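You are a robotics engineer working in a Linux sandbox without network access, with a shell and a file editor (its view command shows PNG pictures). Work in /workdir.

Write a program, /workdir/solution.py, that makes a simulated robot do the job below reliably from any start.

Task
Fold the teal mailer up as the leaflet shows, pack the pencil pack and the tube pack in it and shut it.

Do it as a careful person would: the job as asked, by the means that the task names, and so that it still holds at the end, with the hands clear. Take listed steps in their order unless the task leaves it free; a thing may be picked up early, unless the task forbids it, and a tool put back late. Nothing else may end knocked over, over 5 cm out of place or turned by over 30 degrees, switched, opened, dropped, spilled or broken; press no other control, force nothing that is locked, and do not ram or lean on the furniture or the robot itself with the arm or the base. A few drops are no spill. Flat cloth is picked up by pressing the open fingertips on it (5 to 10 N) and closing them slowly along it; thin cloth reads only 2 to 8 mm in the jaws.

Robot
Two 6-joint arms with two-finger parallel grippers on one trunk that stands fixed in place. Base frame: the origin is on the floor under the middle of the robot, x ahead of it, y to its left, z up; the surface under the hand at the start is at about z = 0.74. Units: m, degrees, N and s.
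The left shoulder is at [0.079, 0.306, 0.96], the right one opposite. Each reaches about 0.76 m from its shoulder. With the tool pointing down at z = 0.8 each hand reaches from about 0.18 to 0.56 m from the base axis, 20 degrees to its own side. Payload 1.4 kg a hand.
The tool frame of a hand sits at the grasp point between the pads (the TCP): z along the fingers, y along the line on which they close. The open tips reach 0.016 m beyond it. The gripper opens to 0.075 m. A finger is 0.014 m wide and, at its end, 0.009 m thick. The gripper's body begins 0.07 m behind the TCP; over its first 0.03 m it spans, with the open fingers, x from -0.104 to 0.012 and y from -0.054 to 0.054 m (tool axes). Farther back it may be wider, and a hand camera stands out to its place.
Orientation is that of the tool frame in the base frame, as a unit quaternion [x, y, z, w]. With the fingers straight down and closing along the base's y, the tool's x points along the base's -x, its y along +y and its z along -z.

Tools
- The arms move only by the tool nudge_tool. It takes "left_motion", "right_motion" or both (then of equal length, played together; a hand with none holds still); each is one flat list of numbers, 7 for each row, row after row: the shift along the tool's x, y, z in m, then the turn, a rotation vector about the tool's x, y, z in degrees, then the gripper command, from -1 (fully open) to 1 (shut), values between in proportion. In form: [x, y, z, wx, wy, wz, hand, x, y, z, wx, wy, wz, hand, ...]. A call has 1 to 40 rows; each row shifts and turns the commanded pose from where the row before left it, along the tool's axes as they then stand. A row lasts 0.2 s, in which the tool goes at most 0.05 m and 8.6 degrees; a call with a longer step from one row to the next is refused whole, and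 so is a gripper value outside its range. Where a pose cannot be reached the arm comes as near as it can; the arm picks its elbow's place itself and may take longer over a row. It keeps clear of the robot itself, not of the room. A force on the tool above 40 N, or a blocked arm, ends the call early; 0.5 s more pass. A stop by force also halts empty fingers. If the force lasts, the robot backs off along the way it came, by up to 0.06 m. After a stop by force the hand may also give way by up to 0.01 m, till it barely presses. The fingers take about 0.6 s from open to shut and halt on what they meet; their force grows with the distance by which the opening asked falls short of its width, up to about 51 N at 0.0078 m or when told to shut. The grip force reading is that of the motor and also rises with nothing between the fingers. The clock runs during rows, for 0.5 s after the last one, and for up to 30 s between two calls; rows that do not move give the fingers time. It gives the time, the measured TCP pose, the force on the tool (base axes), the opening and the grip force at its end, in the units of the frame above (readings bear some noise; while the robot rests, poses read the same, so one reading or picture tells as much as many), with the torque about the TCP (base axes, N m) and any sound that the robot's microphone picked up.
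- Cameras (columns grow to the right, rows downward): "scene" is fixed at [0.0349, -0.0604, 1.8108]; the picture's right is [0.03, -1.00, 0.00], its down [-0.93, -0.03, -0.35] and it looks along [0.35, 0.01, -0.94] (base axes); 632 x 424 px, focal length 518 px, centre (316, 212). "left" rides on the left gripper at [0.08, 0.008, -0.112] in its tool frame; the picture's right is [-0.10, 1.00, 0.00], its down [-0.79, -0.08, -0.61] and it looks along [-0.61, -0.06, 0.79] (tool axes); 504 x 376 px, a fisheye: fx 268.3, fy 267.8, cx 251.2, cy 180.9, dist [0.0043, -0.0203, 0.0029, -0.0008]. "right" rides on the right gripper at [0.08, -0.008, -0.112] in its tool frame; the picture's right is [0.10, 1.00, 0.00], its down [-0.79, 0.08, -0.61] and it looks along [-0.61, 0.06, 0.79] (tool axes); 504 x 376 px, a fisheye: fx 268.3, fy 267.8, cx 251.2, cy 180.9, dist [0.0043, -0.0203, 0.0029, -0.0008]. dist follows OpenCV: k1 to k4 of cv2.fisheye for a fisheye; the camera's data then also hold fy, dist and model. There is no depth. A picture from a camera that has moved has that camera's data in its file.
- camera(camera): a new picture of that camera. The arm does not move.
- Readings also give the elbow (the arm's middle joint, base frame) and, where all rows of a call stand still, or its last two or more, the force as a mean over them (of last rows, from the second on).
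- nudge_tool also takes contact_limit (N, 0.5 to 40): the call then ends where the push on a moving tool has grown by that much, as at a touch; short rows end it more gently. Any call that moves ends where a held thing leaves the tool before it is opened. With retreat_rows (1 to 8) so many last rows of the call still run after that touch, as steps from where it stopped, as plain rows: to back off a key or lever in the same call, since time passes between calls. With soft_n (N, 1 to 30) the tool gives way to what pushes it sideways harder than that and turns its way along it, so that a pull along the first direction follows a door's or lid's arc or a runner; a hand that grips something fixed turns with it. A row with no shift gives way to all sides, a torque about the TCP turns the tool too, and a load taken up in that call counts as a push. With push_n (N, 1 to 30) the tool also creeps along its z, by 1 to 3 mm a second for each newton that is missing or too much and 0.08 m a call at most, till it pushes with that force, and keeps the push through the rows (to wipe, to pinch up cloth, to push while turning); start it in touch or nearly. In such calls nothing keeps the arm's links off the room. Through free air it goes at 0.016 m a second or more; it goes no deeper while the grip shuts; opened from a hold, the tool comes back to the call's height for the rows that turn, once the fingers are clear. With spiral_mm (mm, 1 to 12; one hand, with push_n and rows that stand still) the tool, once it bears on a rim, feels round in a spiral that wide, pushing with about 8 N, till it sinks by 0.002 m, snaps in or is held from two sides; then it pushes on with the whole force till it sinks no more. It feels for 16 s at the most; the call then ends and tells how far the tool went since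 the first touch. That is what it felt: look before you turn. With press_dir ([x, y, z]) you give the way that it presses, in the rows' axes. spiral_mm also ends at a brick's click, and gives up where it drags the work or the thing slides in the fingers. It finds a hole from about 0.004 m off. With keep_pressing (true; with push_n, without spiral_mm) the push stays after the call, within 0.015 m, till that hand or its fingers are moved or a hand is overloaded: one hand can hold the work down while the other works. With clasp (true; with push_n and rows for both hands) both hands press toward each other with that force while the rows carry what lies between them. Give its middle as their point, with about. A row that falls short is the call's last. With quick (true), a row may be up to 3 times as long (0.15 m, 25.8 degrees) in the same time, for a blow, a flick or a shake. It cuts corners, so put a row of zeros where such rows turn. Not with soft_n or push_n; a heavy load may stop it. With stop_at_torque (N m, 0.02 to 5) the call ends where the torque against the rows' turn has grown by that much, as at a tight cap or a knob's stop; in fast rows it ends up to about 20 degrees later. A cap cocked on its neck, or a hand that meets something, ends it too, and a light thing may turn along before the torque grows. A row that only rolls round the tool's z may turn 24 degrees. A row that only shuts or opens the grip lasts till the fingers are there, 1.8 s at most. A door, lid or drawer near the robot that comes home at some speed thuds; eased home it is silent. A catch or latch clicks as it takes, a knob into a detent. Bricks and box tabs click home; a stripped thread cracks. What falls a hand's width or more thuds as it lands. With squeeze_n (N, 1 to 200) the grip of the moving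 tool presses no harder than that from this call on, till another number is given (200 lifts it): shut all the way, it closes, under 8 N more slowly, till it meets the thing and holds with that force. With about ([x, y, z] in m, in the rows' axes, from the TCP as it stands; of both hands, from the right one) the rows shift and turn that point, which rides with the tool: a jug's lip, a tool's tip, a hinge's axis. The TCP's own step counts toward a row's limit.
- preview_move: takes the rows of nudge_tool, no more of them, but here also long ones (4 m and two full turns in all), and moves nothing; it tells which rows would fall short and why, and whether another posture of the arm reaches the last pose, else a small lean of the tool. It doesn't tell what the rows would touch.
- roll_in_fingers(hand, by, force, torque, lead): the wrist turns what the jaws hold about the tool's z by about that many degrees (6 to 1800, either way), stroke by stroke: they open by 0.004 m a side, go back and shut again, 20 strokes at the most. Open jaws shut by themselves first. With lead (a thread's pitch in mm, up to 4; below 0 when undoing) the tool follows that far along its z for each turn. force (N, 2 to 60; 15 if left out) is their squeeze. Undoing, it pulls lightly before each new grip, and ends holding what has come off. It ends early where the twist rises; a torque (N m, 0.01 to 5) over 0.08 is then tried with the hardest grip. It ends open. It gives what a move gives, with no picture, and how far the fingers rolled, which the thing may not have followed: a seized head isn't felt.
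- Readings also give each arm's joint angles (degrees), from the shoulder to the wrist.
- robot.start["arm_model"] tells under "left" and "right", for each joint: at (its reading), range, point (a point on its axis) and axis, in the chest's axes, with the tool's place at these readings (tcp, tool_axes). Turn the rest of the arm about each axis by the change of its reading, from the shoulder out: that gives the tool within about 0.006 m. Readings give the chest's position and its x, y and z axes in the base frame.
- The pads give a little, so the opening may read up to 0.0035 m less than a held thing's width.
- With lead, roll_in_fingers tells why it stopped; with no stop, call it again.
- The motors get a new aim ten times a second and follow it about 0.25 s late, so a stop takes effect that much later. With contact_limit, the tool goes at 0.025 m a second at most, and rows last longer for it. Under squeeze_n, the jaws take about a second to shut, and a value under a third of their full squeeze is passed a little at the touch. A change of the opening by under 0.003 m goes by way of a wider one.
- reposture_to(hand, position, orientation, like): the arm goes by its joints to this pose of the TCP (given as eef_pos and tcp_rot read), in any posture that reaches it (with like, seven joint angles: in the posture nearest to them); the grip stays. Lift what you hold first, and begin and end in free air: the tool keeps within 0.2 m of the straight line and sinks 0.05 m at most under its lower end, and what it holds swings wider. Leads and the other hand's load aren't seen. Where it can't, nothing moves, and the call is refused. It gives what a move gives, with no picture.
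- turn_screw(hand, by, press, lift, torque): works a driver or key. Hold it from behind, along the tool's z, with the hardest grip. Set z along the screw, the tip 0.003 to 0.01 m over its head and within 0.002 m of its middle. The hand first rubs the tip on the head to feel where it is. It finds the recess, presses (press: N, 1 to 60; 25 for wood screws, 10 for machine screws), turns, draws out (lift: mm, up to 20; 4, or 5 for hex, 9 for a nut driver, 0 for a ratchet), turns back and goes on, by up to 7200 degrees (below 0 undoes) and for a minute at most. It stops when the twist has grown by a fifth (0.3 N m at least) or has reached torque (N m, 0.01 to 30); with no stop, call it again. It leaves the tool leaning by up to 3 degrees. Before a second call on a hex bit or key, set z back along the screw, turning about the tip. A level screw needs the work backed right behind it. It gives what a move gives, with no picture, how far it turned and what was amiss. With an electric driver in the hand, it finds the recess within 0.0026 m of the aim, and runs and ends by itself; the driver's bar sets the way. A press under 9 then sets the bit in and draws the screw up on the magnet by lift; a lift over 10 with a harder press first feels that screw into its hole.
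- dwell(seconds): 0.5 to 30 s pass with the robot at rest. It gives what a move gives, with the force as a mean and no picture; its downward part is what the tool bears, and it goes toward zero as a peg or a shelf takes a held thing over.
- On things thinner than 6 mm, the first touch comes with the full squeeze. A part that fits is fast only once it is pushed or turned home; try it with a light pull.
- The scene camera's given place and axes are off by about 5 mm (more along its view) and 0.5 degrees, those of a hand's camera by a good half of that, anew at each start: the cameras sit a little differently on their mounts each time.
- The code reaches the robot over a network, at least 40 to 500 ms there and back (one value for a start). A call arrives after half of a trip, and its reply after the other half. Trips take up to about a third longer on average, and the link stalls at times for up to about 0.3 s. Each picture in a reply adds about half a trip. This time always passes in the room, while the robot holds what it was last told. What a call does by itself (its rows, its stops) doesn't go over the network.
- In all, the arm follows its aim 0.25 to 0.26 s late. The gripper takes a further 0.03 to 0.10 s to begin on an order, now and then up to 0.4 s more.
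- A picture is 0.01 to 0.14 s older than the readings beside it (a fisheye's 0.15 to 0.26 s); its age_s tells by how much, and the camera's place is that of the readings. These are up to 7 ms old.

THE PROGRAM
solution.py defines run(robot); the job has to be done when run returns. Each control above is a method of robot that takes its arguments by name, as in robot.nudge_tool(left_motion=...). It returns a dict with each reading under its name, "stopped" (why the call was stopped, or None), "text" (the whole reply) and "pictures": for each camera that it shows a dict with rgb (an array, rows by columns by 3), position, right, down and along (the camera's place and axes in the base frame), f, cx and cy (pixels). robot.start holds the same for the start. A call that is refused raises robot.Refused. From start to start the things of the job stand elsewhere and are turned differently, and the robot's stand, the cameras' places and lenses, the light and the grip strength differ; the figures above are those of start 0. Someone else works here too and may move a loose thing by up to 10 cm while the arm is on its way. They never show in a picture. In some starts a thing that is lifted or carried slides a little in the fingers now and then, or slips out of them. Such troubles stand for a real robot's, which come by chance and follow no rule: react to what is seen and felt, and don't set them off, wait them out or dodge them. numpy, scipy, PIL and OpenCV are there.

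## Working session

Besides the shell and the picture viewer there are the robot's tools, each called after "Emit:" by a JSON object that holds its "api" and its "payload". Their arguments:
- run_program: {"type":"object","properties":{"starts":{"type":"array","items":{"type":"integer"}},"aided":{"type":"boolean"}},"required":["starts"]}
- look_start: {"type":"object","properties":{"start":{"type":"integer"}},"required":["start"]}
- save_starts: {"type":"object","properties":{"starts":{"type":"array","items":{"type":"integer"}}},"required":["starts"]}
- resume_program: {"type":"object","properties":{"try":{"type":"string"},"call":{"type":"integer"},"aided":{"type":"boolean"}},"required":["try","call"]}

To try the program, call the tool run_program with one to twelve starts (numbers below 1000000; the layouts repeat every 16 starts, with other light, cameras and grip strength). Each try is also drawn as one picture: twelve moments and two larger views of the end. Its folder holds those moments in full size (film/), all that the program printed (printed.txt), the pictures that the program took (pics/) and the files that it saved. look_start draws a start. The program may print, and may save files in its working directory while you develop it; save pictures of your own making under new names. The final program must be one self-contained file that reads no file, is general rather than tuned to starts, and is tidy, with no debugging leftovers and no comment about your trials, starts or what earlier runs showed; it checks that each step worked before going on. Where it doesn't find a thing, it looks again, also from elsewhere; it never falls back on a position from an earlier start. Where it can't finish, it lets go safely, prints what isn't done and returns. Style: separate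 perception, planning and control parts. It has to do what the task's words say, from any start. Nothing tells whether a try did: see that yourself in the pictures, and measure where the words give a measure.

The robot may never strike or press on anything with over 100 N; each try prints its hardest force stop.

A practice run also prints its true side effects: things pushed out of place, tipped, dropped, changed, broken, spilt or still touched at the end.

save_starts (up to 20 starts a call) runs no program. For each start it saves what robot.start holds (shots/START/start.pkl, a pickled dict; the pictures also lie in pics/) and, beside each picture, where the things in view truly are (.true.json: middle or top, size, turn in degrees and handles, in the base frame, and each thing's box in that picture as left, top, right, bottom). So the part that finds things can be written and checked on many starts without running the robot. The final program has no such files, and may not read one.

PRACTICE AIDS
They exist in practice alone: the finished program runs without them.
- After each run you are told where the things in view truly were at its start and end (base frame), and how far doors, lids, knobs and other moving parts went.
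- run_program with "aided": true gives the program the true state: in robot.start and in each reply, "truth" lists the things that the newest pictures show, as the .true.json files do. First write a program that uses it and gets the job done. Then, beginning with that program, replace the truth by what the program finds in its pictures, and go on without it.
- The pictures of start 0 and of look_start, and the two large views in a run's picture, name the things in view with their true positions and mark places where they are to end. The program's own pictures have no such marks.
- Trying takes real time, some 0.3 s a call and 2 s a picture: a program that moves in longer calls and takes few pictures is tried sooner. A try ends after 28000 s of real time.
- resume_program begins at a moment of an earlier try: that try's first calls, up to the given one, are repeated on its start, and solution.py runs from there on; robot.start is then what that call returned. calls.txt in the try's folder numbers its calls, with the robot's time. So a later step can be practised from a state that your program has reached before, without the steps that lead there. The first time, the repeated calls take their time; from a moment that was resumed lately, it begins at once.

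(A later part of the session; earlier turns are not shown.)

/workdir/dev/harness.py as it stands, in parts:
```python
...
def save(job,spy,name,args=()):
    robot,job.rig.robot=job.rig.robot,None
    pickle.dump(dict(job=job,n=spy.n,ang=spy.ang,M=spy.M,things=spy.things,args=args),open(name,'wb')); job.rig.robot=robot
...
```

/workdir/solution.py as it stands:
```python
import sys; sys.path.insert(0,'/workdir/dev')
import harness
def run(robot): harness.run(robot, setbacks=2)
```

```bash
cd /workdir; cat src/b3_strokes.py; cat dev/harness.py | head -150; cat dev/mk.sh dev/show.sh
```

```text
from b2_planning import *


def perch(hand, x=0.30, y=0.39, z=0.99, roll=35, lean=0):
    """Open jaws high over the table, the camera looking ahead and inward."""
    return Way(pose([x, y * SIDE[hand], z], aim(lean, 0, 180 - roll * SIDE[hand])), OPEN)


PERCHES = [(0.30, 0.27, 0.99, 25), (0.40, 0.16, 0.95, 0), (0.27, 0.24, 0.94, 0, 20), (0.42, 0.40, 0.95, -10), (0.27, 0.16, 0.97, 60)]


def aim(lean_u, lean_v, roll):
    """A hand that points down, leans toward +u and +v, and has its camera at the azimuth roll."""
    return exp_rot(np.radians([-lean_v, lean_u, 0])) @ frame(-UP, np.array([cosd(roll), sind(roll), 0]))


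def at(M, p, R, side=1, opening=0, force=(0, 0, 0), point=(0, 0, TIP)):
    """The way that puts a point of the tool at p in the frame M, mirrored in u for side -1; p and opening in mm."""
    flip, handed = np.array([side, 1, 1]), np.array([1, side, 1])
    point = np.array(point) * handed
    R = flip[:, None] * R * handed
    T = pose(np.array(p) * MM * flip - R @ point, R)
    return Way(M @ T, opening * MM, M[:3, :3] @ (np.array(force) * flip), point)


def backed(way, back, up=0.0):
    """The way drawn back along the fingers and raised."""
    return Way(shifted(way.T, UP * up - way.T[:3, 2] * back), way.opening)


def ray(degrees):
    return np.array([cosd(degrees), sind(degrees)])


def tip_corners(R):
    """The corners of the shut fingertips from their middle, in mm."""
    return np.array([[x, y, 0] for x in (-7, 7) for y in (-8, 8)]) @ R.T


def rest_angle(peak):
    """Where a crease springs back to from this angle."""
    return max(0.6 * (peak - 14), 0.0)


class Handle:
    """A place on a flap's free edge and how a hand is turned to it. x runs outward from the crease, in mm."""

    PRESS, HEEL, LOW, STANDING = 24, -45.5, 21, 36

    def __init__(self, name, hand, sense, along, pitch=0):
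        panel = PANELS[INDEX[name]]
        out = np.cross(UP, panel.axis)
        self.name, self.hand, self.sense, self.along, self.pitch = name, hand, sense, along, pitch
        self.length = ((panel.outline - panel.hinge) @ out).max() / MM
        self.frame = pose(panel.hinge + panel.axis * along * MM, np.column_stack([out, -panel.axis, UP]))
        self.root, self.lift = self.length - 77, 48 if name == "tuck" else 40

    def way(self, M, x, w, lean, offset=0, opening=0, force=(0, 0), pitched=1.0):
        """The fingertips' middle, or a point offset outward from it, at x and w; the hand leans outward."""
        R = aim(lean, 0, -90 * self.sense) @ turn(EY, self.pitch * pitched)
        return at(M @ self.frame, (x, 0, w), R, 1, opening, (force[0], 0, force[1]), (0, -self.sense * offset * MM, TIP))

    def where(self, M, T, offset):
        return apply(inverse(M @ self.frame) @ T, [0, -self.sense * offset * MM, TIP])[::2] / MM

    def held(self, M, angle, depth, opening=0, up=0, press=0):
        x, w = (self.length - depth) * ray(angle)
        return self.way(M, x, w + 1.5 + up, 90 - angle, 0, opening, (0, -press))

    def pinching(self, M, x, w, lift=0.0, press=0, heel=HEEL, opening=75):
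        """The inner finger's heel on the flap's root; the hand tips inward about it by this share of the lift."""
        return self.way(M, x, w, 3.5 - lift * (self.lift + 3.5), heel, opening, (-press * min(lift, 0.2), -press), lift ** 2)

    def pinch_ways(self, M):
        """The extremes of a pinch: one finger presses beside the crease while the other lifts the edge."""
        return [self.pinching(M, self.root, 60)] + [self.pinching(M, self.root, 0, lift, self.PRESS) for lift in (1, 0, 0.5, 0.75)]

    def entry(self, M, angle, depth, standing):
        """The ways by which the jaws close on a standing flap from above, or on a low one from beyond its edge."""
        x, w = self.length * ray(angle)
        if standing:
            w = min(self.length - depth, w - 13)
            x = (x + w * cosd(angle) / sind(angle)) / 2
            return {"near": [self.way(M, x, w + 50, 2, 0, 40)], "astride": [self.way(M, x, w, 2, 0, 40)],
                    "close": [self.way(M, x, w, 2, 0, opening) for opening in (20, 10, 0, 0, 0)] + [self.held(M, 88, depth)]}
        x, w = x + 8.3 - 0.62 * depth, max(w - 6.9 - 0.79 * depth, 5)
        return {"near": [self.way(M, x + 30, w + up, 38, 26, 36) for up in (50, 10)],
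                "astride": [self.way(M, x + out, w, 38, 26, 36) for out in (25, 0)],
                "close": [self.way(M, x, w + 1, 38, 12, 8)] + [self.way(M, x - 2, w + 7, 38, 8) for _ in range(3)] + [self.held(M, 62, depth)]}


def back_wall_ways(M, handle, back, lid, tuck):
    """With the tuck clamped, pull a flat back wall and the lid up taut; then, clamped on the lid, fold the wall over and back."""
    def chain(wall, lid, lean, beyond, opening=0, pull=0):
        x, w = 58 * ray(wall) + 99.5 * ray(lid) + beyond * ray(lean)
        return handle.way(M, x, w + 1.5, 90 - lean, 0, opening, pull * ray(lid))

    def deep(wall, push, opening=0, beyond=-24):
        lid = max(44 + (wall - 42) * 0.22, wall - 86)
        return chain(wall, lid, lid, beyond, opening, -push)

    wall, slope, gape = (42, 44, 40) if back < 12 else (back, back + lid, 60)
    fold = ((55, 0), (70, 0), (85, 0), (100, 0), (115, 2), (130, 4), (142, 5), (150, 8), (158, 12))
    return {"pull": [chain(t, t, max(57, t), 33, pull=4) for t in (5, 15, 30, 45, 60, 70, 80)],
            "lower": [chain(t, t, max(48, t), 33, pull=2) for t in (65, 52, 42)], "open": [chain(42, 44, 46, 33, 40)],
            "near": [chain(wall, slope, max(slope + tuck / 2, 36), 80, gape)],
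            "slide": [chain(wall, slope, max(slope, 36), -24, gape)], "clamp": [chain(wall, slope, max(slope, 36), -24)],
            "fold": [deep(*key) for key in fold if key[0] > wall],
            "crease": [deep(*key) for key in ((165, 17), (171, 22), (175, 27))],
            "stand": [deep(*key) for key in ((168, 15), (158, 8), (145, 4), (130, 0), (115, 0), (100, 0), (92, 0))],
            "free": [deep(92, 0, 70)], "leave": [deep(92, 0, 70, 70)]}


def floor_hold(M, side, up=0, press=0, out=0):
    return at(M, (20, -20 - out, 3 + up), aim(0, -28, 0), side, 0, (0, 0, -press), (0, FINGER, TIP))


def front_hold(M, side, u, w, lean, opening=0, wall=90, press=0):
    return at(M, (u, -51.5 - 50 * cosd(wall), w), aim(lean, 0, 0), side, opening, (0, 0, -press))


# Fingertip u, v, w; the hand's leans and roll; the ear's angle where it is being pushed.
EAR_KEYS = {
    "back": [(160, 104, 60, 55, 0, -86, None), (140, 104, 27, 60, 4, -84, None), (103, 102, 24, 61, 4, -82, None),
             (105, 72, 24, 60, 2, -86, -20), (116, 49, 23, 55, 0, -90, 20), (109, 30, 21, 50, -14, -100, 60),
             (89, 19, 18, 44, -24, -114, 100), (68, 24, 16, 38, -24, -134, 135), (54, 35, 14, 26, -23, -153, 164)],
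    "front": [(126, -85, 70, 35, -16, -134, None), (117, -78, 20, 35, -14, -134, None),
              (119, -50, 20, 35, -14, -136, 20), (109, -29, 20, 35, -12, -144, 60),
              (89, -19, 20, 33, -5, -152, 100), (69, -23, 19, 35, 3, -154, 135), (58, -32, 19, 35, 10, -154, 162)]}


def ear_ways(M, side, wall):
    """A shut fingertip gets behind an ear, sweeps it in well past square, and leaves."""
    keys, sense = EAR_KEYS[wall], 1 if wall == "back" else -1

    def way(key, push=True):
        force, a = np.zeros(3), key[6]
        if push and a is not None:
            along, across = np.array([cosd(a), -sense * sind(a), 0]), np.array([sind(a), sense * cosd(a), 0])
            force = (0.4 * max(a, 0) + 12) / 27 * (0.45 * along - across)
        return at(M, key[:3], aim(*key[3:6]), side, 0, force)

    behind = sum(key[6] is None for key in keys)
    leave = [keys[-2], keys[-3], (112, sense * 24, 24, *keys[-4][3:]), (125, sense * 10, 76, *keys[-4][3:])]
    return {"above": [way(keys[0])], "behind": [way(key) for key in keys[1:behind]],
            "hook": [way(key) for key in keys[behind:-4]], "sweep": [way(key) for key in keys[-4:]],
            "leave": [way(key, False) for key in leave]}


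def ear_grip(M, side, wall, opening, up=0, press=0):
    """Jaws astride the back ear, with the back wall at this angle."""
    R = turn(EX, wall - 90)
    return at(M, R @ [0, -24, 40] + [85, 51.5, 1.5 + up], R @ aim(0, -25, -90), side, opening, (0, -press / 2, -press))


# The three creases of a side flap; the fingertip's distance along the inner wall; lean; opening; push.
SIDE_KEYS = [(26, 14, 6, 36, 42, 0, 0.6), (45, 16, 8, 27, 40, 0, 0.8), (72, 18, 9, 20, 38, 20, 1.2), (90, 30, 14, 18, 36, 36, 2.5),
             (90, 55, 18, 21, 34, 42, 3), (90, 75, 22, 27, 30, 46, 2.7), (90, 85, 37, 33, 18, 45, 2.5), (90, 88, 57, 38, 2, 36, 2.5),
             (90, 86, 71, 41, -8, 33, 2), (90, 80, 100, 42, -8, 15.5, 0), (90, 85, 95, 42, 0, 9.7, 0)]


def side_way(M, side, key, curl=0):
    """The inner finger on the inner wall, which may be curled up already; the other finger keeps outside the outer wall."""
    outer, top, inner, along, lean, opening, push = key
    inner = max(inner, min(curl * (1.2 + push / 4), 48))
    normal = np.insert(ray(outer + top + inner - 90), 1, 0)
    u, w = [88, 1.5] + 58.3 * ray(outer) + 6.7 * ray(outer + top) + along * ray(outer + top + inner)
    R = turn(EY, lean) @ aim(0, -12, -90)
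    corner = min((np.array([0, opening / 2 + y, 0]) for y in (0, 8)), key=lambda c: R @ c @ normal)
    return at(M, [u, -10, w] + 1.5 * normal - R @ corner, R, side, opening, -push * normal)


def side_tip(M, side, u, w):
    return at(M, (u, -10, w), turn(EY, 42) @ aim(0, -12, -90), side)


def tilted(M, side, degrees):
    """The mailer raised on this side, about the other end of its floor."""
    edge, R = np.array([-side * HALF_LENGTH, 0, 0]), turn(EY, -side * degrees)
    return M @ pose(edge - R @ edge, R)


def wall_hold(M, side, opening, up=0, press=0):
    """Jaws astride a finished side wall."""
    return Way(shifted(side_way(M, side, SIDE_KEYS[-1]).T, UP * up * MM), opening * MM, -UP * press)


def ridge_way(M, side, w, press=0):
    return at(M, (81, 0, w), aim(15, -12, 0), side, 0, (0, 0, -press))


def lid_frame(back, lid):
    """From the lid's crease: u, along the lid, and toward its inner face."""
    return pose(np.array([0, *([51.5, 1.5] + 58 * ray(back))]) * MM, turn(EX, back + lid))


def raise_lid_ways(M, lid):
    """Open jaws slide over the lid's right edge, stand it up and clamp it."""
    def way(frame_, p, attitude, opening, rear=True, press=0):
        point = (0, -opening / 2 * MM * rear, TIP)
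        return at(M, apply(frame_, np.array(p) * MM) / MM, aim(*attitude), 1, opening, (0, 0, -press), point)

    leaning, upright = lid_frame(89, lid - 89), lid_frame(89, 1)
    return {"astride": [way(leaning, (42, 72, -7), (60, 5, -42), 75, False)],
            "raise": [way(leaning, (52, 70, -12), (57, 4, -34), 70), way(lid_frame(89, -25), (52, 60, -5), (51, 2, -18), 60),
                      way(upright, (50, 55, -2), (45, 0, 0), 40)],
            "clamp": [way(upright, (50, 55, 0), (45, 0, 0), 0)], "hold": [way(upright, (50, 55, 0), (45, 0, 0), 0, press=7)]}


class Wing:
    """How a hand rolls one of the lid's wings flat against the lid, and then holds the lid there."""

    def __init__(self, side, lean, roll, along, clamp):
        self.side, self.lean, self.roll, self.along, self.clamp = side, lean, roll, along, clamp
        self.name, self.hand = "wing" + TAG[side], HAND_AT[side]

    def on_lid(self, M, p, lid=0, opening=0, force=(0, 0, 0)):
        L = lid_frame(90, lid)
        return at(M, apply(L, np.array(p) * MM) / MM, turn(EX, lid) @ aim(self.lean, 0, self.roll), self.side, opening, L[:3, :3] @ force)

    def key(self, M, angle, radius=35, push=1, behind=13):
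        """One finger on the wing's outer face; the other keeps behind the lid."""
        u, inward = 77 + radius * cosd(angle) + 1.5 * sind(angle), radius * sind(angle) - 1.5 * cosd(angle)
        pad = inward - 8 * np.clip((105 - angle) / 30, 0, 1)
        rear = min(pad, -behind)
        force = push * (angle > 0) * 1.7 * (0.4 * angle + 12) / radius * np.array([-sind(angle), 0, cosd(angle)])
        return self.on_lid(M, (u + 7 * cosd(self.lean), self.along - 7 * sind(self.lean), (pad + rear) / 2), 0, pad - rear, force)

    def ways(self, M):
        return {"above": [backed(self.key(M, -20), 0.015, 0.04)], "behind": [self.key(M, -20)],
                "turn": [self.key(M, *key) for key in ((5, 34), (25, 36), (45, 39), (65, 39))],
                "roll": [self.key(M, angle) for angle in (85, 105, 125)],
                "clamp": [self.key(M, 140, 30, behind=10), self.on_lid(M, self.clamp)],
                "hold": [self.on_lid(M, self.clamp, force=(0, -2.5, 0))],
                "leave": [self.on_lid(M, self.clamp)] + [self.key(M, angle, push=0) for angle in (140, 120, 95, 75)]
                + [Way(shifted(self.key(M, 75).T, M[:3, :3] @ [self.side * 0.05, 0, 0.04]))]}


LEFT_WING, RIGHT_WING = Wing(-1, 62, 180, 62, (60, 60, 1.5)), Wing(1, 45, 0, 58, (52, 53, 1.5))


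def tuck_way(M, lid, tuck, lean, radius=38, push=1, off=0):
    """A shut fingertip on the tuck's outer face; the lid's angle counts from upright."""
    R, normal = aim(42, lean, 0), np.array([0, *ray(lid + tuck)])
    p = np.array([0, *([51.5, 59.5] + 99.5 * ray(90 + lid) + radius * ray(90 + lid + tuck))])
    force = -normal * push * (tuck > 0) * 2.7 * (0.4 * tuck + 12) / radius
    return at(M, p + normal * (1.5 + off - (tip_corners(R) @ normal).min()), R, 1, 0, force)


# The tuck flap's angle and the hand's lean; then, call by call, the lid's angle and the tuck flap's.
TUCK_KEYS = [(5, 4), (25, 4), (45, 3), (65, 0), (85, -3), (100, -6), (114, -8)]
STEER_KEYS = [[(lid, 114) for lid in range(5, 31, 5)], [(lid, 114) for lid in range(35, 56, 5)], [(60, 114), (64, 113)], [(68, 111), (71, 109)]]


def steer_ways(M, lid, tuck):
    """Both hands lower the lid: the left one turns it, the right one keeps the tuck bent in."""
    finger = tuck_way(M, lid, tuck, max(-8 - lid / 4, -22), 38 - lid / 8)
    clamp = LEFT_WING.on_lid(M, LEFT_WING.clamp, lid, force=(0, 0, (0.4 * lid + 12) / 20))
    clamp.force += -finger.force - 2 * UP
    return clamp, finger


def lid_top(M, v, w, press=0):
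    return at(M, (0, v, w), aim(30, -10, 0), 1, 0, (0, 0, -press))
"""dev harness: logs truth against belief, saves views and states"""
import os
for v in ('OMP_NUM_THREADS','OPENBLAS_NUM_THREADS'): os.environ[v]='1'
import sys,pickle,copyreg,time,traceback,inspect,os
sys.path.insert(0,'/workdir/dev')
import program as pg
from program import *
from PIL import Image
cv2.setNumThreads(1)
NAMES={'front wall':'front','back wall':'back','lid':'lid','tuck flap':'tuck'}
for a,t in (('right','+'),('left','-')):
    NAMES.update({f'{a} front ear':'front ear'+t,f'{a} back ear':'back ear'+t,f'{a} lid wing':'wing'+t,f'{a} outer wall':'outer'+t,f'{a} wall top':'top'+t,f'{a} inner wall':'inner'+t})
SHORT=lambda k:k.replace('front ear','fe').replace('back ear','be').replace('outer','out').replace('inner','in')
def get_pack(n): return next(p for p in PACKS if p.name==n)
copyreg.pickle(Pack,lambda p:(get_pack,(p.name,)))
f0=lambda v:'['+' '.join('%.0f'%x for x in v)+']'
def overlay(s,x,o=None,match=None,scale=1.25,text=''):
    if o is None: o,_=s.outline(x); match=np.ones(len(o.pixels))
    im=s.picture.rgb.copy(); edge=cv2.Canny(s.clear.astype(np.uint8)*255,50,100)>0; im[edge]=(90,90,255)
    im=cv2.resize(im,None,fx=scale,fy=scale,interpolation=cv2.INTER_CUBIC)
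    for p,m,c in zip(o.pixels,match,o.crease):
        cv2.circle(im,tuple(int(round(a)) for a in (p+.5)*scale-.5),1,((255,255,0) if not c else (255,255,255)) if m>.4 else (255,0,0),-1)
    cv2.putText(im,text,(4,14),0,.5,(255,255,0)); return im
def sheet(ims,cols,out):
    h=max(i.shape[0] for i in ims); w=max(i.shape[1] for i in ims); S=np.zeros((h*((len(ims)+cols-1)//cols),w*cols,3),np.uint8)
    for k,i in enumerate(ims): S[k//cols*h:k//cols*h+i.shape[0],k%cols*w:k%cols*w+i.shape[1]]=i
    Image.fromarray(S).save(out)
class Stop(BaseException): pass
SKIP={'need','_call','move_together','call','_take','go','view','look','learn','attempt','run','<lambda>','<listcomp>','<genexpr>','hooked'}
def where():
    f=sys._getframe(1); out=[]
    while f:
        if f.f_code.co_filename.endswith(('program.py','solution.py')) and f.f_code.co_name not in SKIP and f.f_code.co_qualname!='Rig.move': out.append((f.f_code.co_name,f.f_lineno-f.f_code.co_firstlineno))
        f=f.f_back
    return '<'.join('%s:%d'%o if k==0 else o[0] for k,o in enumerate(out[:2]))
class Spy:
    def __init__(s,r):
        s.r=r; s.start=r.start; s.n=0; s.ang={}; s.shown={}; s.M=None; s.tilt=0; s.things={}; s.last=r.start; s.Refused=r.Refused; s.rig=None
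        s.file=open('log.txt','w',buffering=1); s.note(r.start); s.pics={}; s.pending=None; s.wall={}
    def say(s,*a): print(*a,file=s.file)
    def note(s,res):
        s.fresh=set()
        for t in res.get('truth',[]):
            n=t['name'].replace('teal mailer ',''); s.things[n]=t
            if n in NAMES: s.ang[NAMES[n]]=t['now']; s.fresh.add(NAMES[n])
            if n=='teal mailer': s.M=table_pose(*t['centre'][:2],t['yaw']); s.tilt=t['tilt']
        if 'left_eef_pos' in res: s.last=res
    def packs(s):
        out=''
        for p in PACKS:
            t=s.things.get(p.name)
            if t and s.M is not None:
                c=np.array(t['centre']); l=apply(inverse(s.M),c)
                out+=' %s%s'%(p.name[:3],f0([*l*1e3,wrap(t['yaw']-yaw_of(s.M),180),t.get('tilt',0)])+'in' if np.hypot(*l[:2])<.09 else f0([*c*1e3,t['yaw'],t.get('tilt',0)]))
        return out
    def state(s,full=False):
        if s.M is None: return ''
        ang=' '.join('%s=%.0f%s'%(SHORT(k),v,'' if k in s.fresh else '*') for k,v in sorted(s.ang.items()) if (abs(v)>1.5 if full else abs(v-s.shown.get(k,0))>1.5))
        s.shown.update({k:v for k,v in s.ang.items() if abs(v-s.shown.get(k,0))>1.5})
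        pk=s.packs(); new=full or pk!=s.shown.get('pk'); s.shown['pk']=pk
        return f0([*s.M[:2,3]*1e3,yaw_of(s.M)])+('' if not s.tilt else 'tilt%d'%s.tilt)+' '+ang+(pk if new else '')
    def __getattr__(s,k):
        def call(**kw):
            w0=time.time()
            try: res=getattr(s.r,k)(**kw)
            except s.r.Refused as e: s.n+=1; s.say(s.n,where(),'REFUSED',e); raise
            s.n+=1; s.note(res); s.wall[k]=s.wall.get(k,0)+time.time()-w0
            extra={a:b for a,b in res.items() if b and not a.startswith(('left_','right_','chest','left joints','right joints')) and a not in('taken','time','text','pictures','truth') and not a.startswith(('stops so','head pan'))}
            if k=='camera': s.pics[kw['camera']]=(s.n,res['pictures'][kw['camera']])
            else: s.pending=(s.n,where(),[h for h in HANDS if h+'_motion' in kw],extra)
            return {a:b for a,b in res.items() if a!='truth'}
        return call
def hook(cls,name):
    def deco(fn):
        orig=getattr(cls,name)
        def hooked(*a,**k): return fn(orig,*a,**k)
        setattr(cls,name,hooked)
    return deco
def install(cfg,spy):
    @hook(Rig,'_take')
    def _(orig,rig,reply):
        want={h:a.way for h,a in rig.arms.items()}
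        try: return orig(rig,reply)
        finally:
            n,w,hands,extra=spy.pending; M=rig.M; out=[]
            for h,a in rig.arms.items():
                if h in hands or np.linalg.norm(want[h].force)>3:
                    p=want[h].point; now=apply(inverse(M)@a.pose,p); wish=apply(inverse(M)@want[h].T,p)
                    out.append('|%s%s e%s r%s F%s w%.1f g%.0f'%(h[0].upper(),f0(now*1e3),f0((now-wish)*1e3),f0(np.degrees(M[:3,:3].T@log_rot(a.pose[:3,:3]@want[h].T[:3,:3].T))),f0(M[:3,:3].T@a.force),a.width*1e3,reply[h+'_gripper_force']))
            spy.say(n,w,'t%.0f/%.0f'%(reply['time'],time.time()-cfg['t0']),spy.state(),*out,extra or '')
    @hook(Rig,'view')
    def _(orig,rig,camera):
        v=orig(rig,camera); v.n,data=spy.pics[camera]; v.camera=camera
        os.makedirs('views',exist_ok=True)
        pickle.dump(dict(data=data,arms=v.arms,hand=v.hand,mount=v.mount,belief=rig.belief,room=rig.room,ang=dict(spy.ang),fresh=spy.fresh,M=spy.M,tilt=spy.tilt,things=dict(spy.things),where=where()),open('views/%03d.pkl'%v.n,'wb'))
        return v
    orig_track=pg.track
    def track(belief,view,*a):
        t0=time.process_time(); fit=orig_track(belief,view,*a); dt=time.process_time()-t0
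        b=copy.deepcopy(belief); b.x,b.P=fit.x,fit.P; err=''
        if spy.M is not None:
            D=inverse(spy.M)@b.place()
            err='dM'+f0([*D[:2,3]*1e3,yaw_of(D)])+' '+' '.join('%s %.0f/%.0f'%(SHORT(k),b.angle(k),v) for k,v in sorted(spy.ang.items()) if abs(b.angle(k)-v)>4 and (k in spy.fresh))
        spy.say('  ',view.n,'LOOK',view.camera,where(),'good' if fit.good else 'sound' if fit.sound else 'BAD','n%.0f s%.2f a%.2f'%(fit.support,fit.share,fit.agreement),'loc'+f0(fit.x[40:43]*1e3),err,fit.amiss or '','%.1fs'%dt)
        Image.fromarray(overlay(fit.sighting,fit.x,fit.outline,fit.match,1.25 if view.hand else 1,'%d %s'%(view.n,where()))).save('views/%03d.jpg'%view.n,quality=88)
        return fit
    pg.track=track
    @hook(Rig,'choose')
    def _(orig,rig,hand,*g):
        merits=[]; f=Sighting.fit
        def fit(s,r): x=f(s,r); merits.append(x); return x
        Sighting.fit=fit
        try: k=orig(rig,hand,*g); return k
        finally:
            Sighting.fit=f; best=max(merits,key=lambda x:x.merit); D=inverse(spy.M)@rig.M
            spy.say('  ',spy.n,'CHOOSE',hand,where(),[round(x.merit) for x in merits],'n%.0f s%.2f a%.2f'%(best.support,best.share,best.agreement),'dM'+f0([*D[:2,3]*1e3,yaw_of(D)]))
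            Image.fromarray(overlay(best.sighting,best.x,best.outline,best.match,1.25,'%d %s'%(spy.n,where()))).save('views/%03d.jpg'%spy.n,quality=88)
    orig_find=pg.find_pack
    def find_pack(sighting,pack,*a,**k):
        t0=time.process_time(); P,q=orig_find(sighting,pack,*a,**k); t=spy.things.get(pack.name)
        spy.say('  ',spy.n,'PACK',pack.name,sighting.hand,where(),'q%.2f'%q,f0([*P[:3,3]*1e3,yaw_of(P)]),'err'+f0([*(P[:2,3]-t['centre'][:2])*1e3,wrap(yaw_of(P)-t['yaw'],180)]) if t else '','%.1fs'%(time.process_time()-t0))
        return P,q
    pg.find_pack=find_pack
    @hook(Room,'chart')
    def _(orig,room,s): orig(room,s); spy.say('   ROOM edge %.3f foot %.3f'%(room.edge,room.foot),room.leaflet[:2,1].round(2))
    @hook(Porter,'plan')
    def _(orig,porter,M,goals):
        t0=time.process_time(); hop,goal=orig(porter,M,goals); d=lambda h:h and (h.name,h.hand,h.sense,h.along,h.pitch)
        spy.say('   HOP pinch',d(hop.pinch),'hold',d(hop.handle),hop.standing,hop.angle,'to',f0([*hop.path[-1][:2,3]*1e3,yaw_of(hop.path[-1])]),'goal',f0([*goal[:2,3]*1e3,yaw_of(goal)]),'margin %.0f'%hop.margin,'%.1fs'%(time.process_time()-t0))
        return hop,goal
    @hook(Setback,'__init__')
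    def _(orig,e,*a):
        orig(e,*a); e.where=where()
    @hook(Job,'attempt')
    def _(orig,job,name,step):
        save(job,spy,'step%d.pkl'%job.done); line='STEP %d %s call %d t%.0f wall %.0f'%(job.done,name,spy.n,spy.last['time'],time.time()-cfg['t0'])
        spy.say(line,spy.state(True)); cfg['trail'].append('%d@%d'%(job.done,spy.n))
        if job.done>=cfg.get('until',99): raise Stop()
        def watched():
            try: return step()
            except Exception as e:
                if not isinstance(e,Setback): e.where=traceback.format_exc()[-700:]
                spy.say('SETBACK',e.where,e); print('call',spy.n,e.where,spy.state(True)); cfg['setbacks']=cfg.get('setbacks',0)-1
                if cfg['setbacks']<0: print('SETBACK',e); raise Stop()
                raise
        return orig(job,name,watched)
    for cls,names in ((Flaps,'pinch tip_up clamp hop crease_front crease_back'),(Sides,'hold_front hold_wall pin turn_ears stand_back_wall roll_wall press_ridge'),(Lid,'stand turn_wing lower press_down')):
        for name in names.split():
            def wrapper(orig,obj,*a,name=name,**k):
                save(cfg['job'],spy,'s%03d_%s.pkl'%(spy.n,name),a); return orig(obj,*a,**k)
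#!/bin/bash
# usage: mk.sh "until=2, setbacks=0"
cd /workdir; python dev/build.py
cat > solution.py <<E2
import sys; sys.path.insert(0,'/workdir/dev')
import harness
def run(robot): harness.run(robot, $1)
E2
cd dev; python -c "import harness"
#!/bin/bash
# show.sh RUN FROM TO
cut -c1-230 /workdir/runs/$1/log.txt | sed -n "/^ *${2:-1} /,/^ *${3:-9999} /p" | sed 's/ r\[-\?[01] -\?[01] -\?[01]\]//g; s/ e\[-\?[012] -\?[012] -\?[012]\]//g; s/ F\[-\?[012] -\?[012] -\?[012]\]//g; s/<[a-z_]* t/ t/; s/ g0\b//g; s/ loc\[-\?[012] -\?[012] -\?[012]\]//'
```

```bash
cd /workdir; sed -n 150,200p dev/harness.py; grep -n "STEP\|SETBACK" runs/078_start1/log.txt | cut -c1-200; dev/show.sh 078_start1 278 305
```

```text
                save(cfg['job'],spy,'s%03d_%s.pkl'%(spy.n,name),a); return orig(obj,*a,**k)
            if hasattr(cls,name): hook(cls,name)(wrapper)
def save(job,spy,name,args=()):
    robot,job.rig.robot=job.rig.robot,None
    pickle.dump(dict(job=job,n=spy.n,ang=spy.ang,M=spy.M,things=spy.things,args=args),open(name,'wb')); job.rig.robot=robot
def run(robot,**cfg):
    spy=Spy(robot); spy.say(time.ctime()); cfg['t0']=time.time(); cfg['trail']=[]; install(cfg,spy)
    try:
        if cfg.get('resume'):
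            d=pickle.load(open('/workdir/runs/'+cfg['resume'],'rb')); job=d['job']; job.rig.robot=spy; spy.n=d['n']
            spy.ang={**d['ang'],**spy.ang}; spy.things={**d['things'],**spy.things}; spy.M=d['M'] if spy.M is None else spy.M
            if 'left_eef_pos' in robot.start:
                for a in job.rig.arms.values(): a.take(robot.start)
            else: spy.last=dict(time=0)
        else: job=Job(spy)
        cfg['job']=job; job.spy_args=d.get('args') if cfg.get('resume') else None
        cfg.get('main',Job.run)(job)
    except Stop: pass
    except Exception:
        tb=traceback.format_exc(); spy.say(tb); print(tb[-900:])
    spy.say('END',spy.state(True)); print('END',' '.join(cfg['trail']),'n',spy.n,'t%.0f wall%.0f'%(spy.last['time'],time.time()-cfg['t0']),spy.state(True))
    spy.say('wall',{k:round(v) for k,v in spy.wall.items()},'cpu %.0f'%time.process_time(),'rss',__import__('resource').getrusage(0).ru_maxrss//1000)
2:STEP 0 find the things call 0 t0 wall 0 [432 87 -90]  pen[622 324 748 5 0] tub[609 -161 748 160 0]
11:STEP 1 stand the front wall call 4 t3 wall 48 [432 87 -90]  pen[622 324 748 5 0] tub[609 -161 748 160 0]
75:STEP 2 stand the back wall call 66 t164 wall 279 [389 -32 -179] front=76 pen[622 324 748 5 0] tub[424 -453 748 -179 0]
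82:SETBACK tip_up:18<pinch stopped in row 1 (right hand): the force on the tool passed its limit at 40 N (the readings are from after the stop); the commanded pose is now the measured one
127:STEP 3 fold the first side wall call 116 t272 wall 455 [385 -16 179] back=89 be+=-40 be-=-40 front=62 lid=-41 tuck=11 pen[622 324 748 5 0] tub[424 -453 748 -179 0]
187:STEP 4 fold the second side wall call 174 t430 wall 825 [384 0 -89] back=87* be+=-40* be-=89 front=91 fe-=90 in-=91 lid=-41 out-=90 top-=88 tuck=11* pen[622 324 748 5 0] tub[424 -453 748 -179 0]
233:STEP 5 put the pencil pack in call 219 t541 wall 1034 [375 11 -87] back=87 be+=89 be-=89* front=91 fe+=89 fe-=89* in+=89 in-=91 lid=-42 out+=90 out-=90* top+=90 top-=89 tuck=11 pen[622 324 748 5 0
253:STEP 6 put the tube pack in call 238 t592 wall 1087 [378 11 -87] back=87 be+=89 be-=89 front=91 fe+=89 fe-=89* in+=89 in-=91 lid=-42 out+=90 out-=90 top+=90 top-=89 tuck=11* pen[2 5 11 -1 0]in tub
265:STEP 7 shut the lid call 249 t624 wall 1116 [378 11 -87] back=87 be+=89 be-=89 front=91 fe+=89 fe-=89* in+=89 in-=91 lid=-42 out+=90 out-=90* top+=90 top-=89 tuck=11* pen[2 5 11 -1 0]in tub[10 5 2
314:SETBACK shut:14 the lid does not stay shut
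337:SETBACK stand:11<shut the lid is not in the jaws
278 leave_wing:1 t705/1238 [397 36 -96] tuck=11 wing+=96 pen[2 4 11 -0 0]in tub[11 5 28 -0 0]in |R[143 47 151] w38.2 
279 lower:4 t708/1243 [398 35 -96]  pen[2 3 11 -0 0]in tub[10 4 28 1 0]in |R[-1 70 221] e[-1 -1 -7] F[-1 3 1] w0.1 g35 
280 lower:6 t709/1245 [398 35 -96]  |R[-2 71 191] F[-0 3 0] w0.1 g34 
281 lower:7 t712/1250 [397 35 -96] tuck=102 pen[2 3 11 -0 0]in tub[10 4 28 -0 0]in |R[2 27 160] e[2 13 9] r[2 0 -1] F[1 2 6] w0.1 g34 
282 lower:10 t714/1253 [396 34 -93] lid=28 tuck=115 pen[2 4 12 -0 0]in tub[11 6 29 -0 0]in |L[-62 18 106] e[-2 -2 -5] F[-2 4 0] w3.6 g50 |R[6 -12 135] e[6 14 12] r[2 -0 -2] F[4 -4 8] w0.1 g34 
283 lower:10 t716/1255 [404 36 -91] lid=55 tuck=123 pen[2 3 11 -0 0]in tub[10 4 28 1 0]in |L[-63 3 86] e[-3 2 -6] F[0 4 2] w3.6 g50 |R[4 -32 93] e[4 14 5] r[2 0 -2] F[3 -4 4] w0.1 g34 
284 lower:10 t717/1257 [404 36 -91] lid=64 tuck=119 pen[2 3 11 1 0]in tub[10 4 28 1 0]in |L[-63 -2 78] e[-3 1 -6] F[-2 5 3] w3.6 g50 |R[5 -37 80] e[5 12 7] r[2 -0 -2] F[3 -4 4] w0.1 g34 
285 lower:10 t718/1259 [404 37 -90] in-=90 lid=69 tuck=117 pen[2 4 12 -0 0]in tub[10 5 29 -0 0]in |L[-64 -3 74] e[-4 2 -3] F[-1 5 7] w3.6 g50 |R[2 -39 69] e[2 14 7] r[2 0 -2] F[-0 -3 2] w0.1 g35 
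286 lower:15 t721/1262 [404 36 -90]tilt1 tuck=105 pen[1 3 12 -0 1]in tub[9 4 29 -0 1]in |L[-64 -1 76] e[-4 5 -2] r[-0 1 2] F[0 1 5] w3.6 g50 |R[-0 -63 120] w0.1 g34 
287 lower:17 t723/1265 [404 37 -91] top-=91 pen[2 3 12 1 0]in tub[10 4 29 1 0]in |R[1 -34 98] e[1 -2 5] F[1 -1 5] w0.1 g34 
288 lower:18 t726/1268 [405 56 -80] front=85 in-=86 top-=94 tuck=100 wing-=103 pen[2 4 11 1 0]in tub[10 4 28 1 0]in |L[-125 -38 94] w12.7 
289 press_down:2 t727/1270 [404 52 -79] lid=89 tuck=90 pen[2 3 11 -0 0]in tub[9 4 28 -0 0]in |R[5 -41 62] e[5 -5 -3] F[3 -0 10] w0.1 g34 
290 press_down:3 t728/1271 [404 53 -79]  pen[3 3 11 -0 0]in tub[10 4 28 -0 0]in |R[5 -41 61] e[5 -5 -1] r[-2 -1 -0] F[3 -1 14] w0.1 g34 
291 press_down:4 t731/1273 [404 53 -79]  pen[2 3 11 -0 0]in tub[10 4 28 -0 0]in |R[-0 -36 129] w0.1 g34 
292 retire:5 t736/1276 [404 53 -79]  |L[-230 -126 234] w75.0 |R[304 -49 235] w75.2 
   293 LOOK left survey:4<shut BAD n25 s0.65 a0.84 dM[6 -5 -180] front 91/85 in- 94/86 top+ 86/90 top- 85/94 ['back'] 8.1s
   294 LOOK right survey:4<shut BAD n20 s0.77 a0.84 dM[21 -10 -2] front 91/85 in- 94/86 lid 82/89 top- 85/94 tuck 79/90  8.9s
295 retire:5 t755/1312 [404 53 -79]  |L[-137 -12 191] w75.0 |R[177 40 195] e[-3 6 0] w75.2 
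   296 LOOK left survey:4<shut good n66 s0.83 a0.95 dM[8 -8 -2] in- 94/86 lid 82/89 top- 85/94  2.2s
   297 LOOK right survey:4<shut sound n52 s0.80 a0.83 dM[6 -6 -1] in- 94/86 lid 82/89 top- 85/94  6.2s
SETBACK shut:14 the lid does not stay shut
298 let_go:6 t766/1328 [404 53 -79]  |L[-112 20 218] w75.0 
299 retire:5 t768/1330 [404 53 -79]  |L[-358 -38 231] w75.0 
300 retire:5 t771/1331 [404 53 -79]  |R[412 -178 236] e[1 -3 1] w75.2 
301 retire:5 t773/1332 [404 53 -79]  |L[-239 -60 232] w75.0 |R[295 -154 234] w75.2 
   302 LOOK left survey:4 BAD n27 s0.73 a0.74 dM[7 -8 -2] front 91/85 in- 94/86 lid 82/89 top- 85/94  6.1s
   303 LOOK right survey:4 BAD n11 s0.78 a0.81 dM[11 -7 -0] front 91/85 in- 94/86 lid 82/89 top- 85/94  7.0s
304 retire:5 t789/1355 [404 53 -79]  |L[-111 21 195] F[-2 -3 -0] w75.0 |R[204 -34 193] F[1 -3 -1] w75.2 
   305 LOOK left survey:4 good n68 s0.84 a0.98 dM[6 -6 -2] in- 94/86 lid 82/89 top- 85/94  2.7s
```

```bash
cd /workdir; python - <<'E'
from PIL import Image
ims=[Image.open(f'runs/078_start1/views/{n}.jpg') for n in (293,294,296,297)]
w,h=ims[0].size
S=Image.new('RGB',(2*w,2*h))
for k,i in enumerate(ims): S.paste(i,(k%2*w,k//2*h))
S.save('/tmp/a.png')
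E
ls runs/078_start1 runs/078_start9; dev/show.sh 078_start9 330 400 | tail -32
```

```text
runs/078_start1:
calls.txt
film
film.png
log.txt
pics
printed.txt
s014_hop.pkl
s014_pinch.pkl
s016_tip_up.pkl
s026_tip_up.pkl
s036_tip_up.pkl
s047_clamp.pkl
s055_clamp.pkl
s055_crease_front.pkl
s066_crease_back.pkl
s066_pinch.pkl
s068_tip_up.pkl
s079_crease_back.pkl
s080_pinch.pkl
s082_tip_up.pkl
s097_clamp.pkl
s117_clamp.pkl
s117_hop.pkl
s125_hold_front.pkl
s129_pin.pkl
s130_turn_ears.pkl
s144_stand_back_wall.pkl
s150_roll_wall.pkl
s166_press_ridge.pkl
s175_hold_wall.pkl
s179_pin.pkl
s180_turn_ears.pkl
s194_roll_wall.pkl
s212_press_ridge.pkl
s250_hold_front.pkl
s254_pin.pkl
s255_stand.pkl
s262_turn_wing.pkl
s270_turn_wing.pkl
s278_lower.pkl
s288_press_down.pkl
s307_hold_front.pkl
s311_pin.pkl
s312_stand.pkl
solution.py
step0.pkl
step1.pkl
step2.pkl
step3.pkl
step4.pkl
step5.pkl
step6.pkl
step7.pkl
views

runs/078_start9:
calls.txt
film
film.png
log.txt
pics
printed.txt
s024_hop.pkl
s024_pinch.pkl
s026_tip_up.pkl
s036_clamp.pkl
s045_hop.pkl
s045_pinch.pkl
s049_tip_up.pkl
s059_tip_up.pkl
s069_tip_up.pkl
s080_clamp.pkl
s089_clamp.pkl
s089_crease_front.pkl
s100_crease_back.pkl
s100_pinch.pkl
s102_tip_up.pkl
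s112_tip_up.pkl
s127_clamp.pkl
s147_clamp.pkl
s147_hop.pkl
s155_hold_front.pkl
s159_pin.pkl
s160_turn_ears.pkl
s174_stand_back_wall.pkl
s180_roll_wall.pkl
s196_press_ridge.pkl
s205_hold_wall.pkl
s209_pin.pkl
s210_turn_ears.pkl
s224_roll_wall.pkl
s242_press_ridge.pkl
s297_hold_front.pkl
s301_pin.pkl
s302_stand.pkl
s309_turn_wing.pkl
s317_turn_wing.pkl
s325_lower.pkl
s335_press_down.pkl
solution.py
step0.pkl
step1.pkl
step2.pkl
step3.pkl
step4.pkl
step5.pkl
step6.pkl
step7.pkl
views
330 lower:10 t824/1334 [400 31 -93] lid=57 tuck=119 pen[-0 4 11 -1 0]in tub[11 9 28 -0 0]in |L[-60 0 89] e[0 -1 -4] r[2 1 -0] F[-1 5 2] w3.8 g58 |R[5 -33 96] e[5 13 8] r[2 -0 -2] F[3 -4 6] w0.0 g41 
331 lower:10 t825/1335 [401 32 -93] lid=66 tuck=117 pen[-0 5 11 -0 0]in tub[10 9 28 -0 0]in |L[-61 -4 79] e[-1 -1 -5] r[2 1 0] F[-1 5 2] w3.7 g58 |R[4 -36 81] e[4 13 8] r[2 -0 -2] F[4 -6 5] w0.0 g42 
332 lower:10 t826/1336 [402 33 -93] in-=92 lid=70 top-=87 tuck=115 pen[1 4 12 -0 0]in tub[11 9 29 -0 0]in |L[-60 -6 75] e[-0 -0 -3] F[-1 5 6] w3.7 g58 |R[2 -39 71] e[2 14 8] r[3 0 -2] F[2 -3 5] w0.0 g41 
333 lower:15 t828/1339 [402 32 -93]tilt1 tuck=104 pen[-0 5 12 -0 1]in tub[10 9 30 1 1]in |L[-62 -3 76] F[-1 -0 4] w3.8 g58 |R[1 -62 120] w0.0 g42 
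334 lower:17 t831/1341 [402 33 -93]  pen[1 4 12 -0 0]in tub[11 9 29 1 0]in |R[2 -31 98] e[2 1 5] F[2 -1 6] w0.0 g42 
335 lower:18 t833/1345 [403 41 -88] front=86 in-=84 top-=95 tuck=101 wing-=103 pen[0 5 11 -0 0]in tub[10 9 28 -0 0]in |L[-126 -36 94] w12.3 
336 press_down:2 t835/1347 [403 40 -88] lid=90 tuck=90 pen[0 4 11 -0 0]in tub[10 9 28 1 0]in |R[6 -39 63] e[6 -3 -2] F[2 -0 8] w0.0 g41 
337 press_down:3 t836/1348 [403 40 -88]  |R[7 -39 62] e[7 -3 -0] r[-1 -2 0] F[3 -2 12] w0.0 g41 
338 press_down:4 t839/1350 [403 41 -88]  pen[1 4 11 -0 0]in tub[10 9 28 1 0]in |R[1 -34 130] w0.0 g41 
339 retire:5 t844/1353 [403 41 -88]  |L[-230 -127 233] w75.0 |R[302 -45 237] e[-1 2 3] w75.0 
   340 LOOK left survey:4<shut sound n34 s0.82 a0.90 dM[6 -7 -1] front 92/85 in- 95/84 lid 85/90 top- 86/95  5.7s
   341 LOOK right survey:4<shut BAD n19 s0.82 a0.83 dM[7 -4 -0] front 92/85 in- 95/84 lid 85/90 top- 86/95  7.0s
342 retire:5 t858/1375 [403 41 -88]  |L[-357 -93 230] e[1 -1 -3] w75.0 
343 retire:5 t860/1376 [403 41 -88]  |R[423 -102 238] e[0 0 3] w75.0 
END [403 41 -88] back=91 be+=89* be-=89* front=85 fe+=89* fe-=90* in+=92 in-=84 lid=90 out+=90 out-=90 top+=87 top-=95 tuck=89 wing+=96 wing-=103 pen[1 4 11 -0 0]in tub[10 9 28 1 0]in
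wall {'nudge_tool': 925, 'camera': 122} cpu 243 rss 150
```

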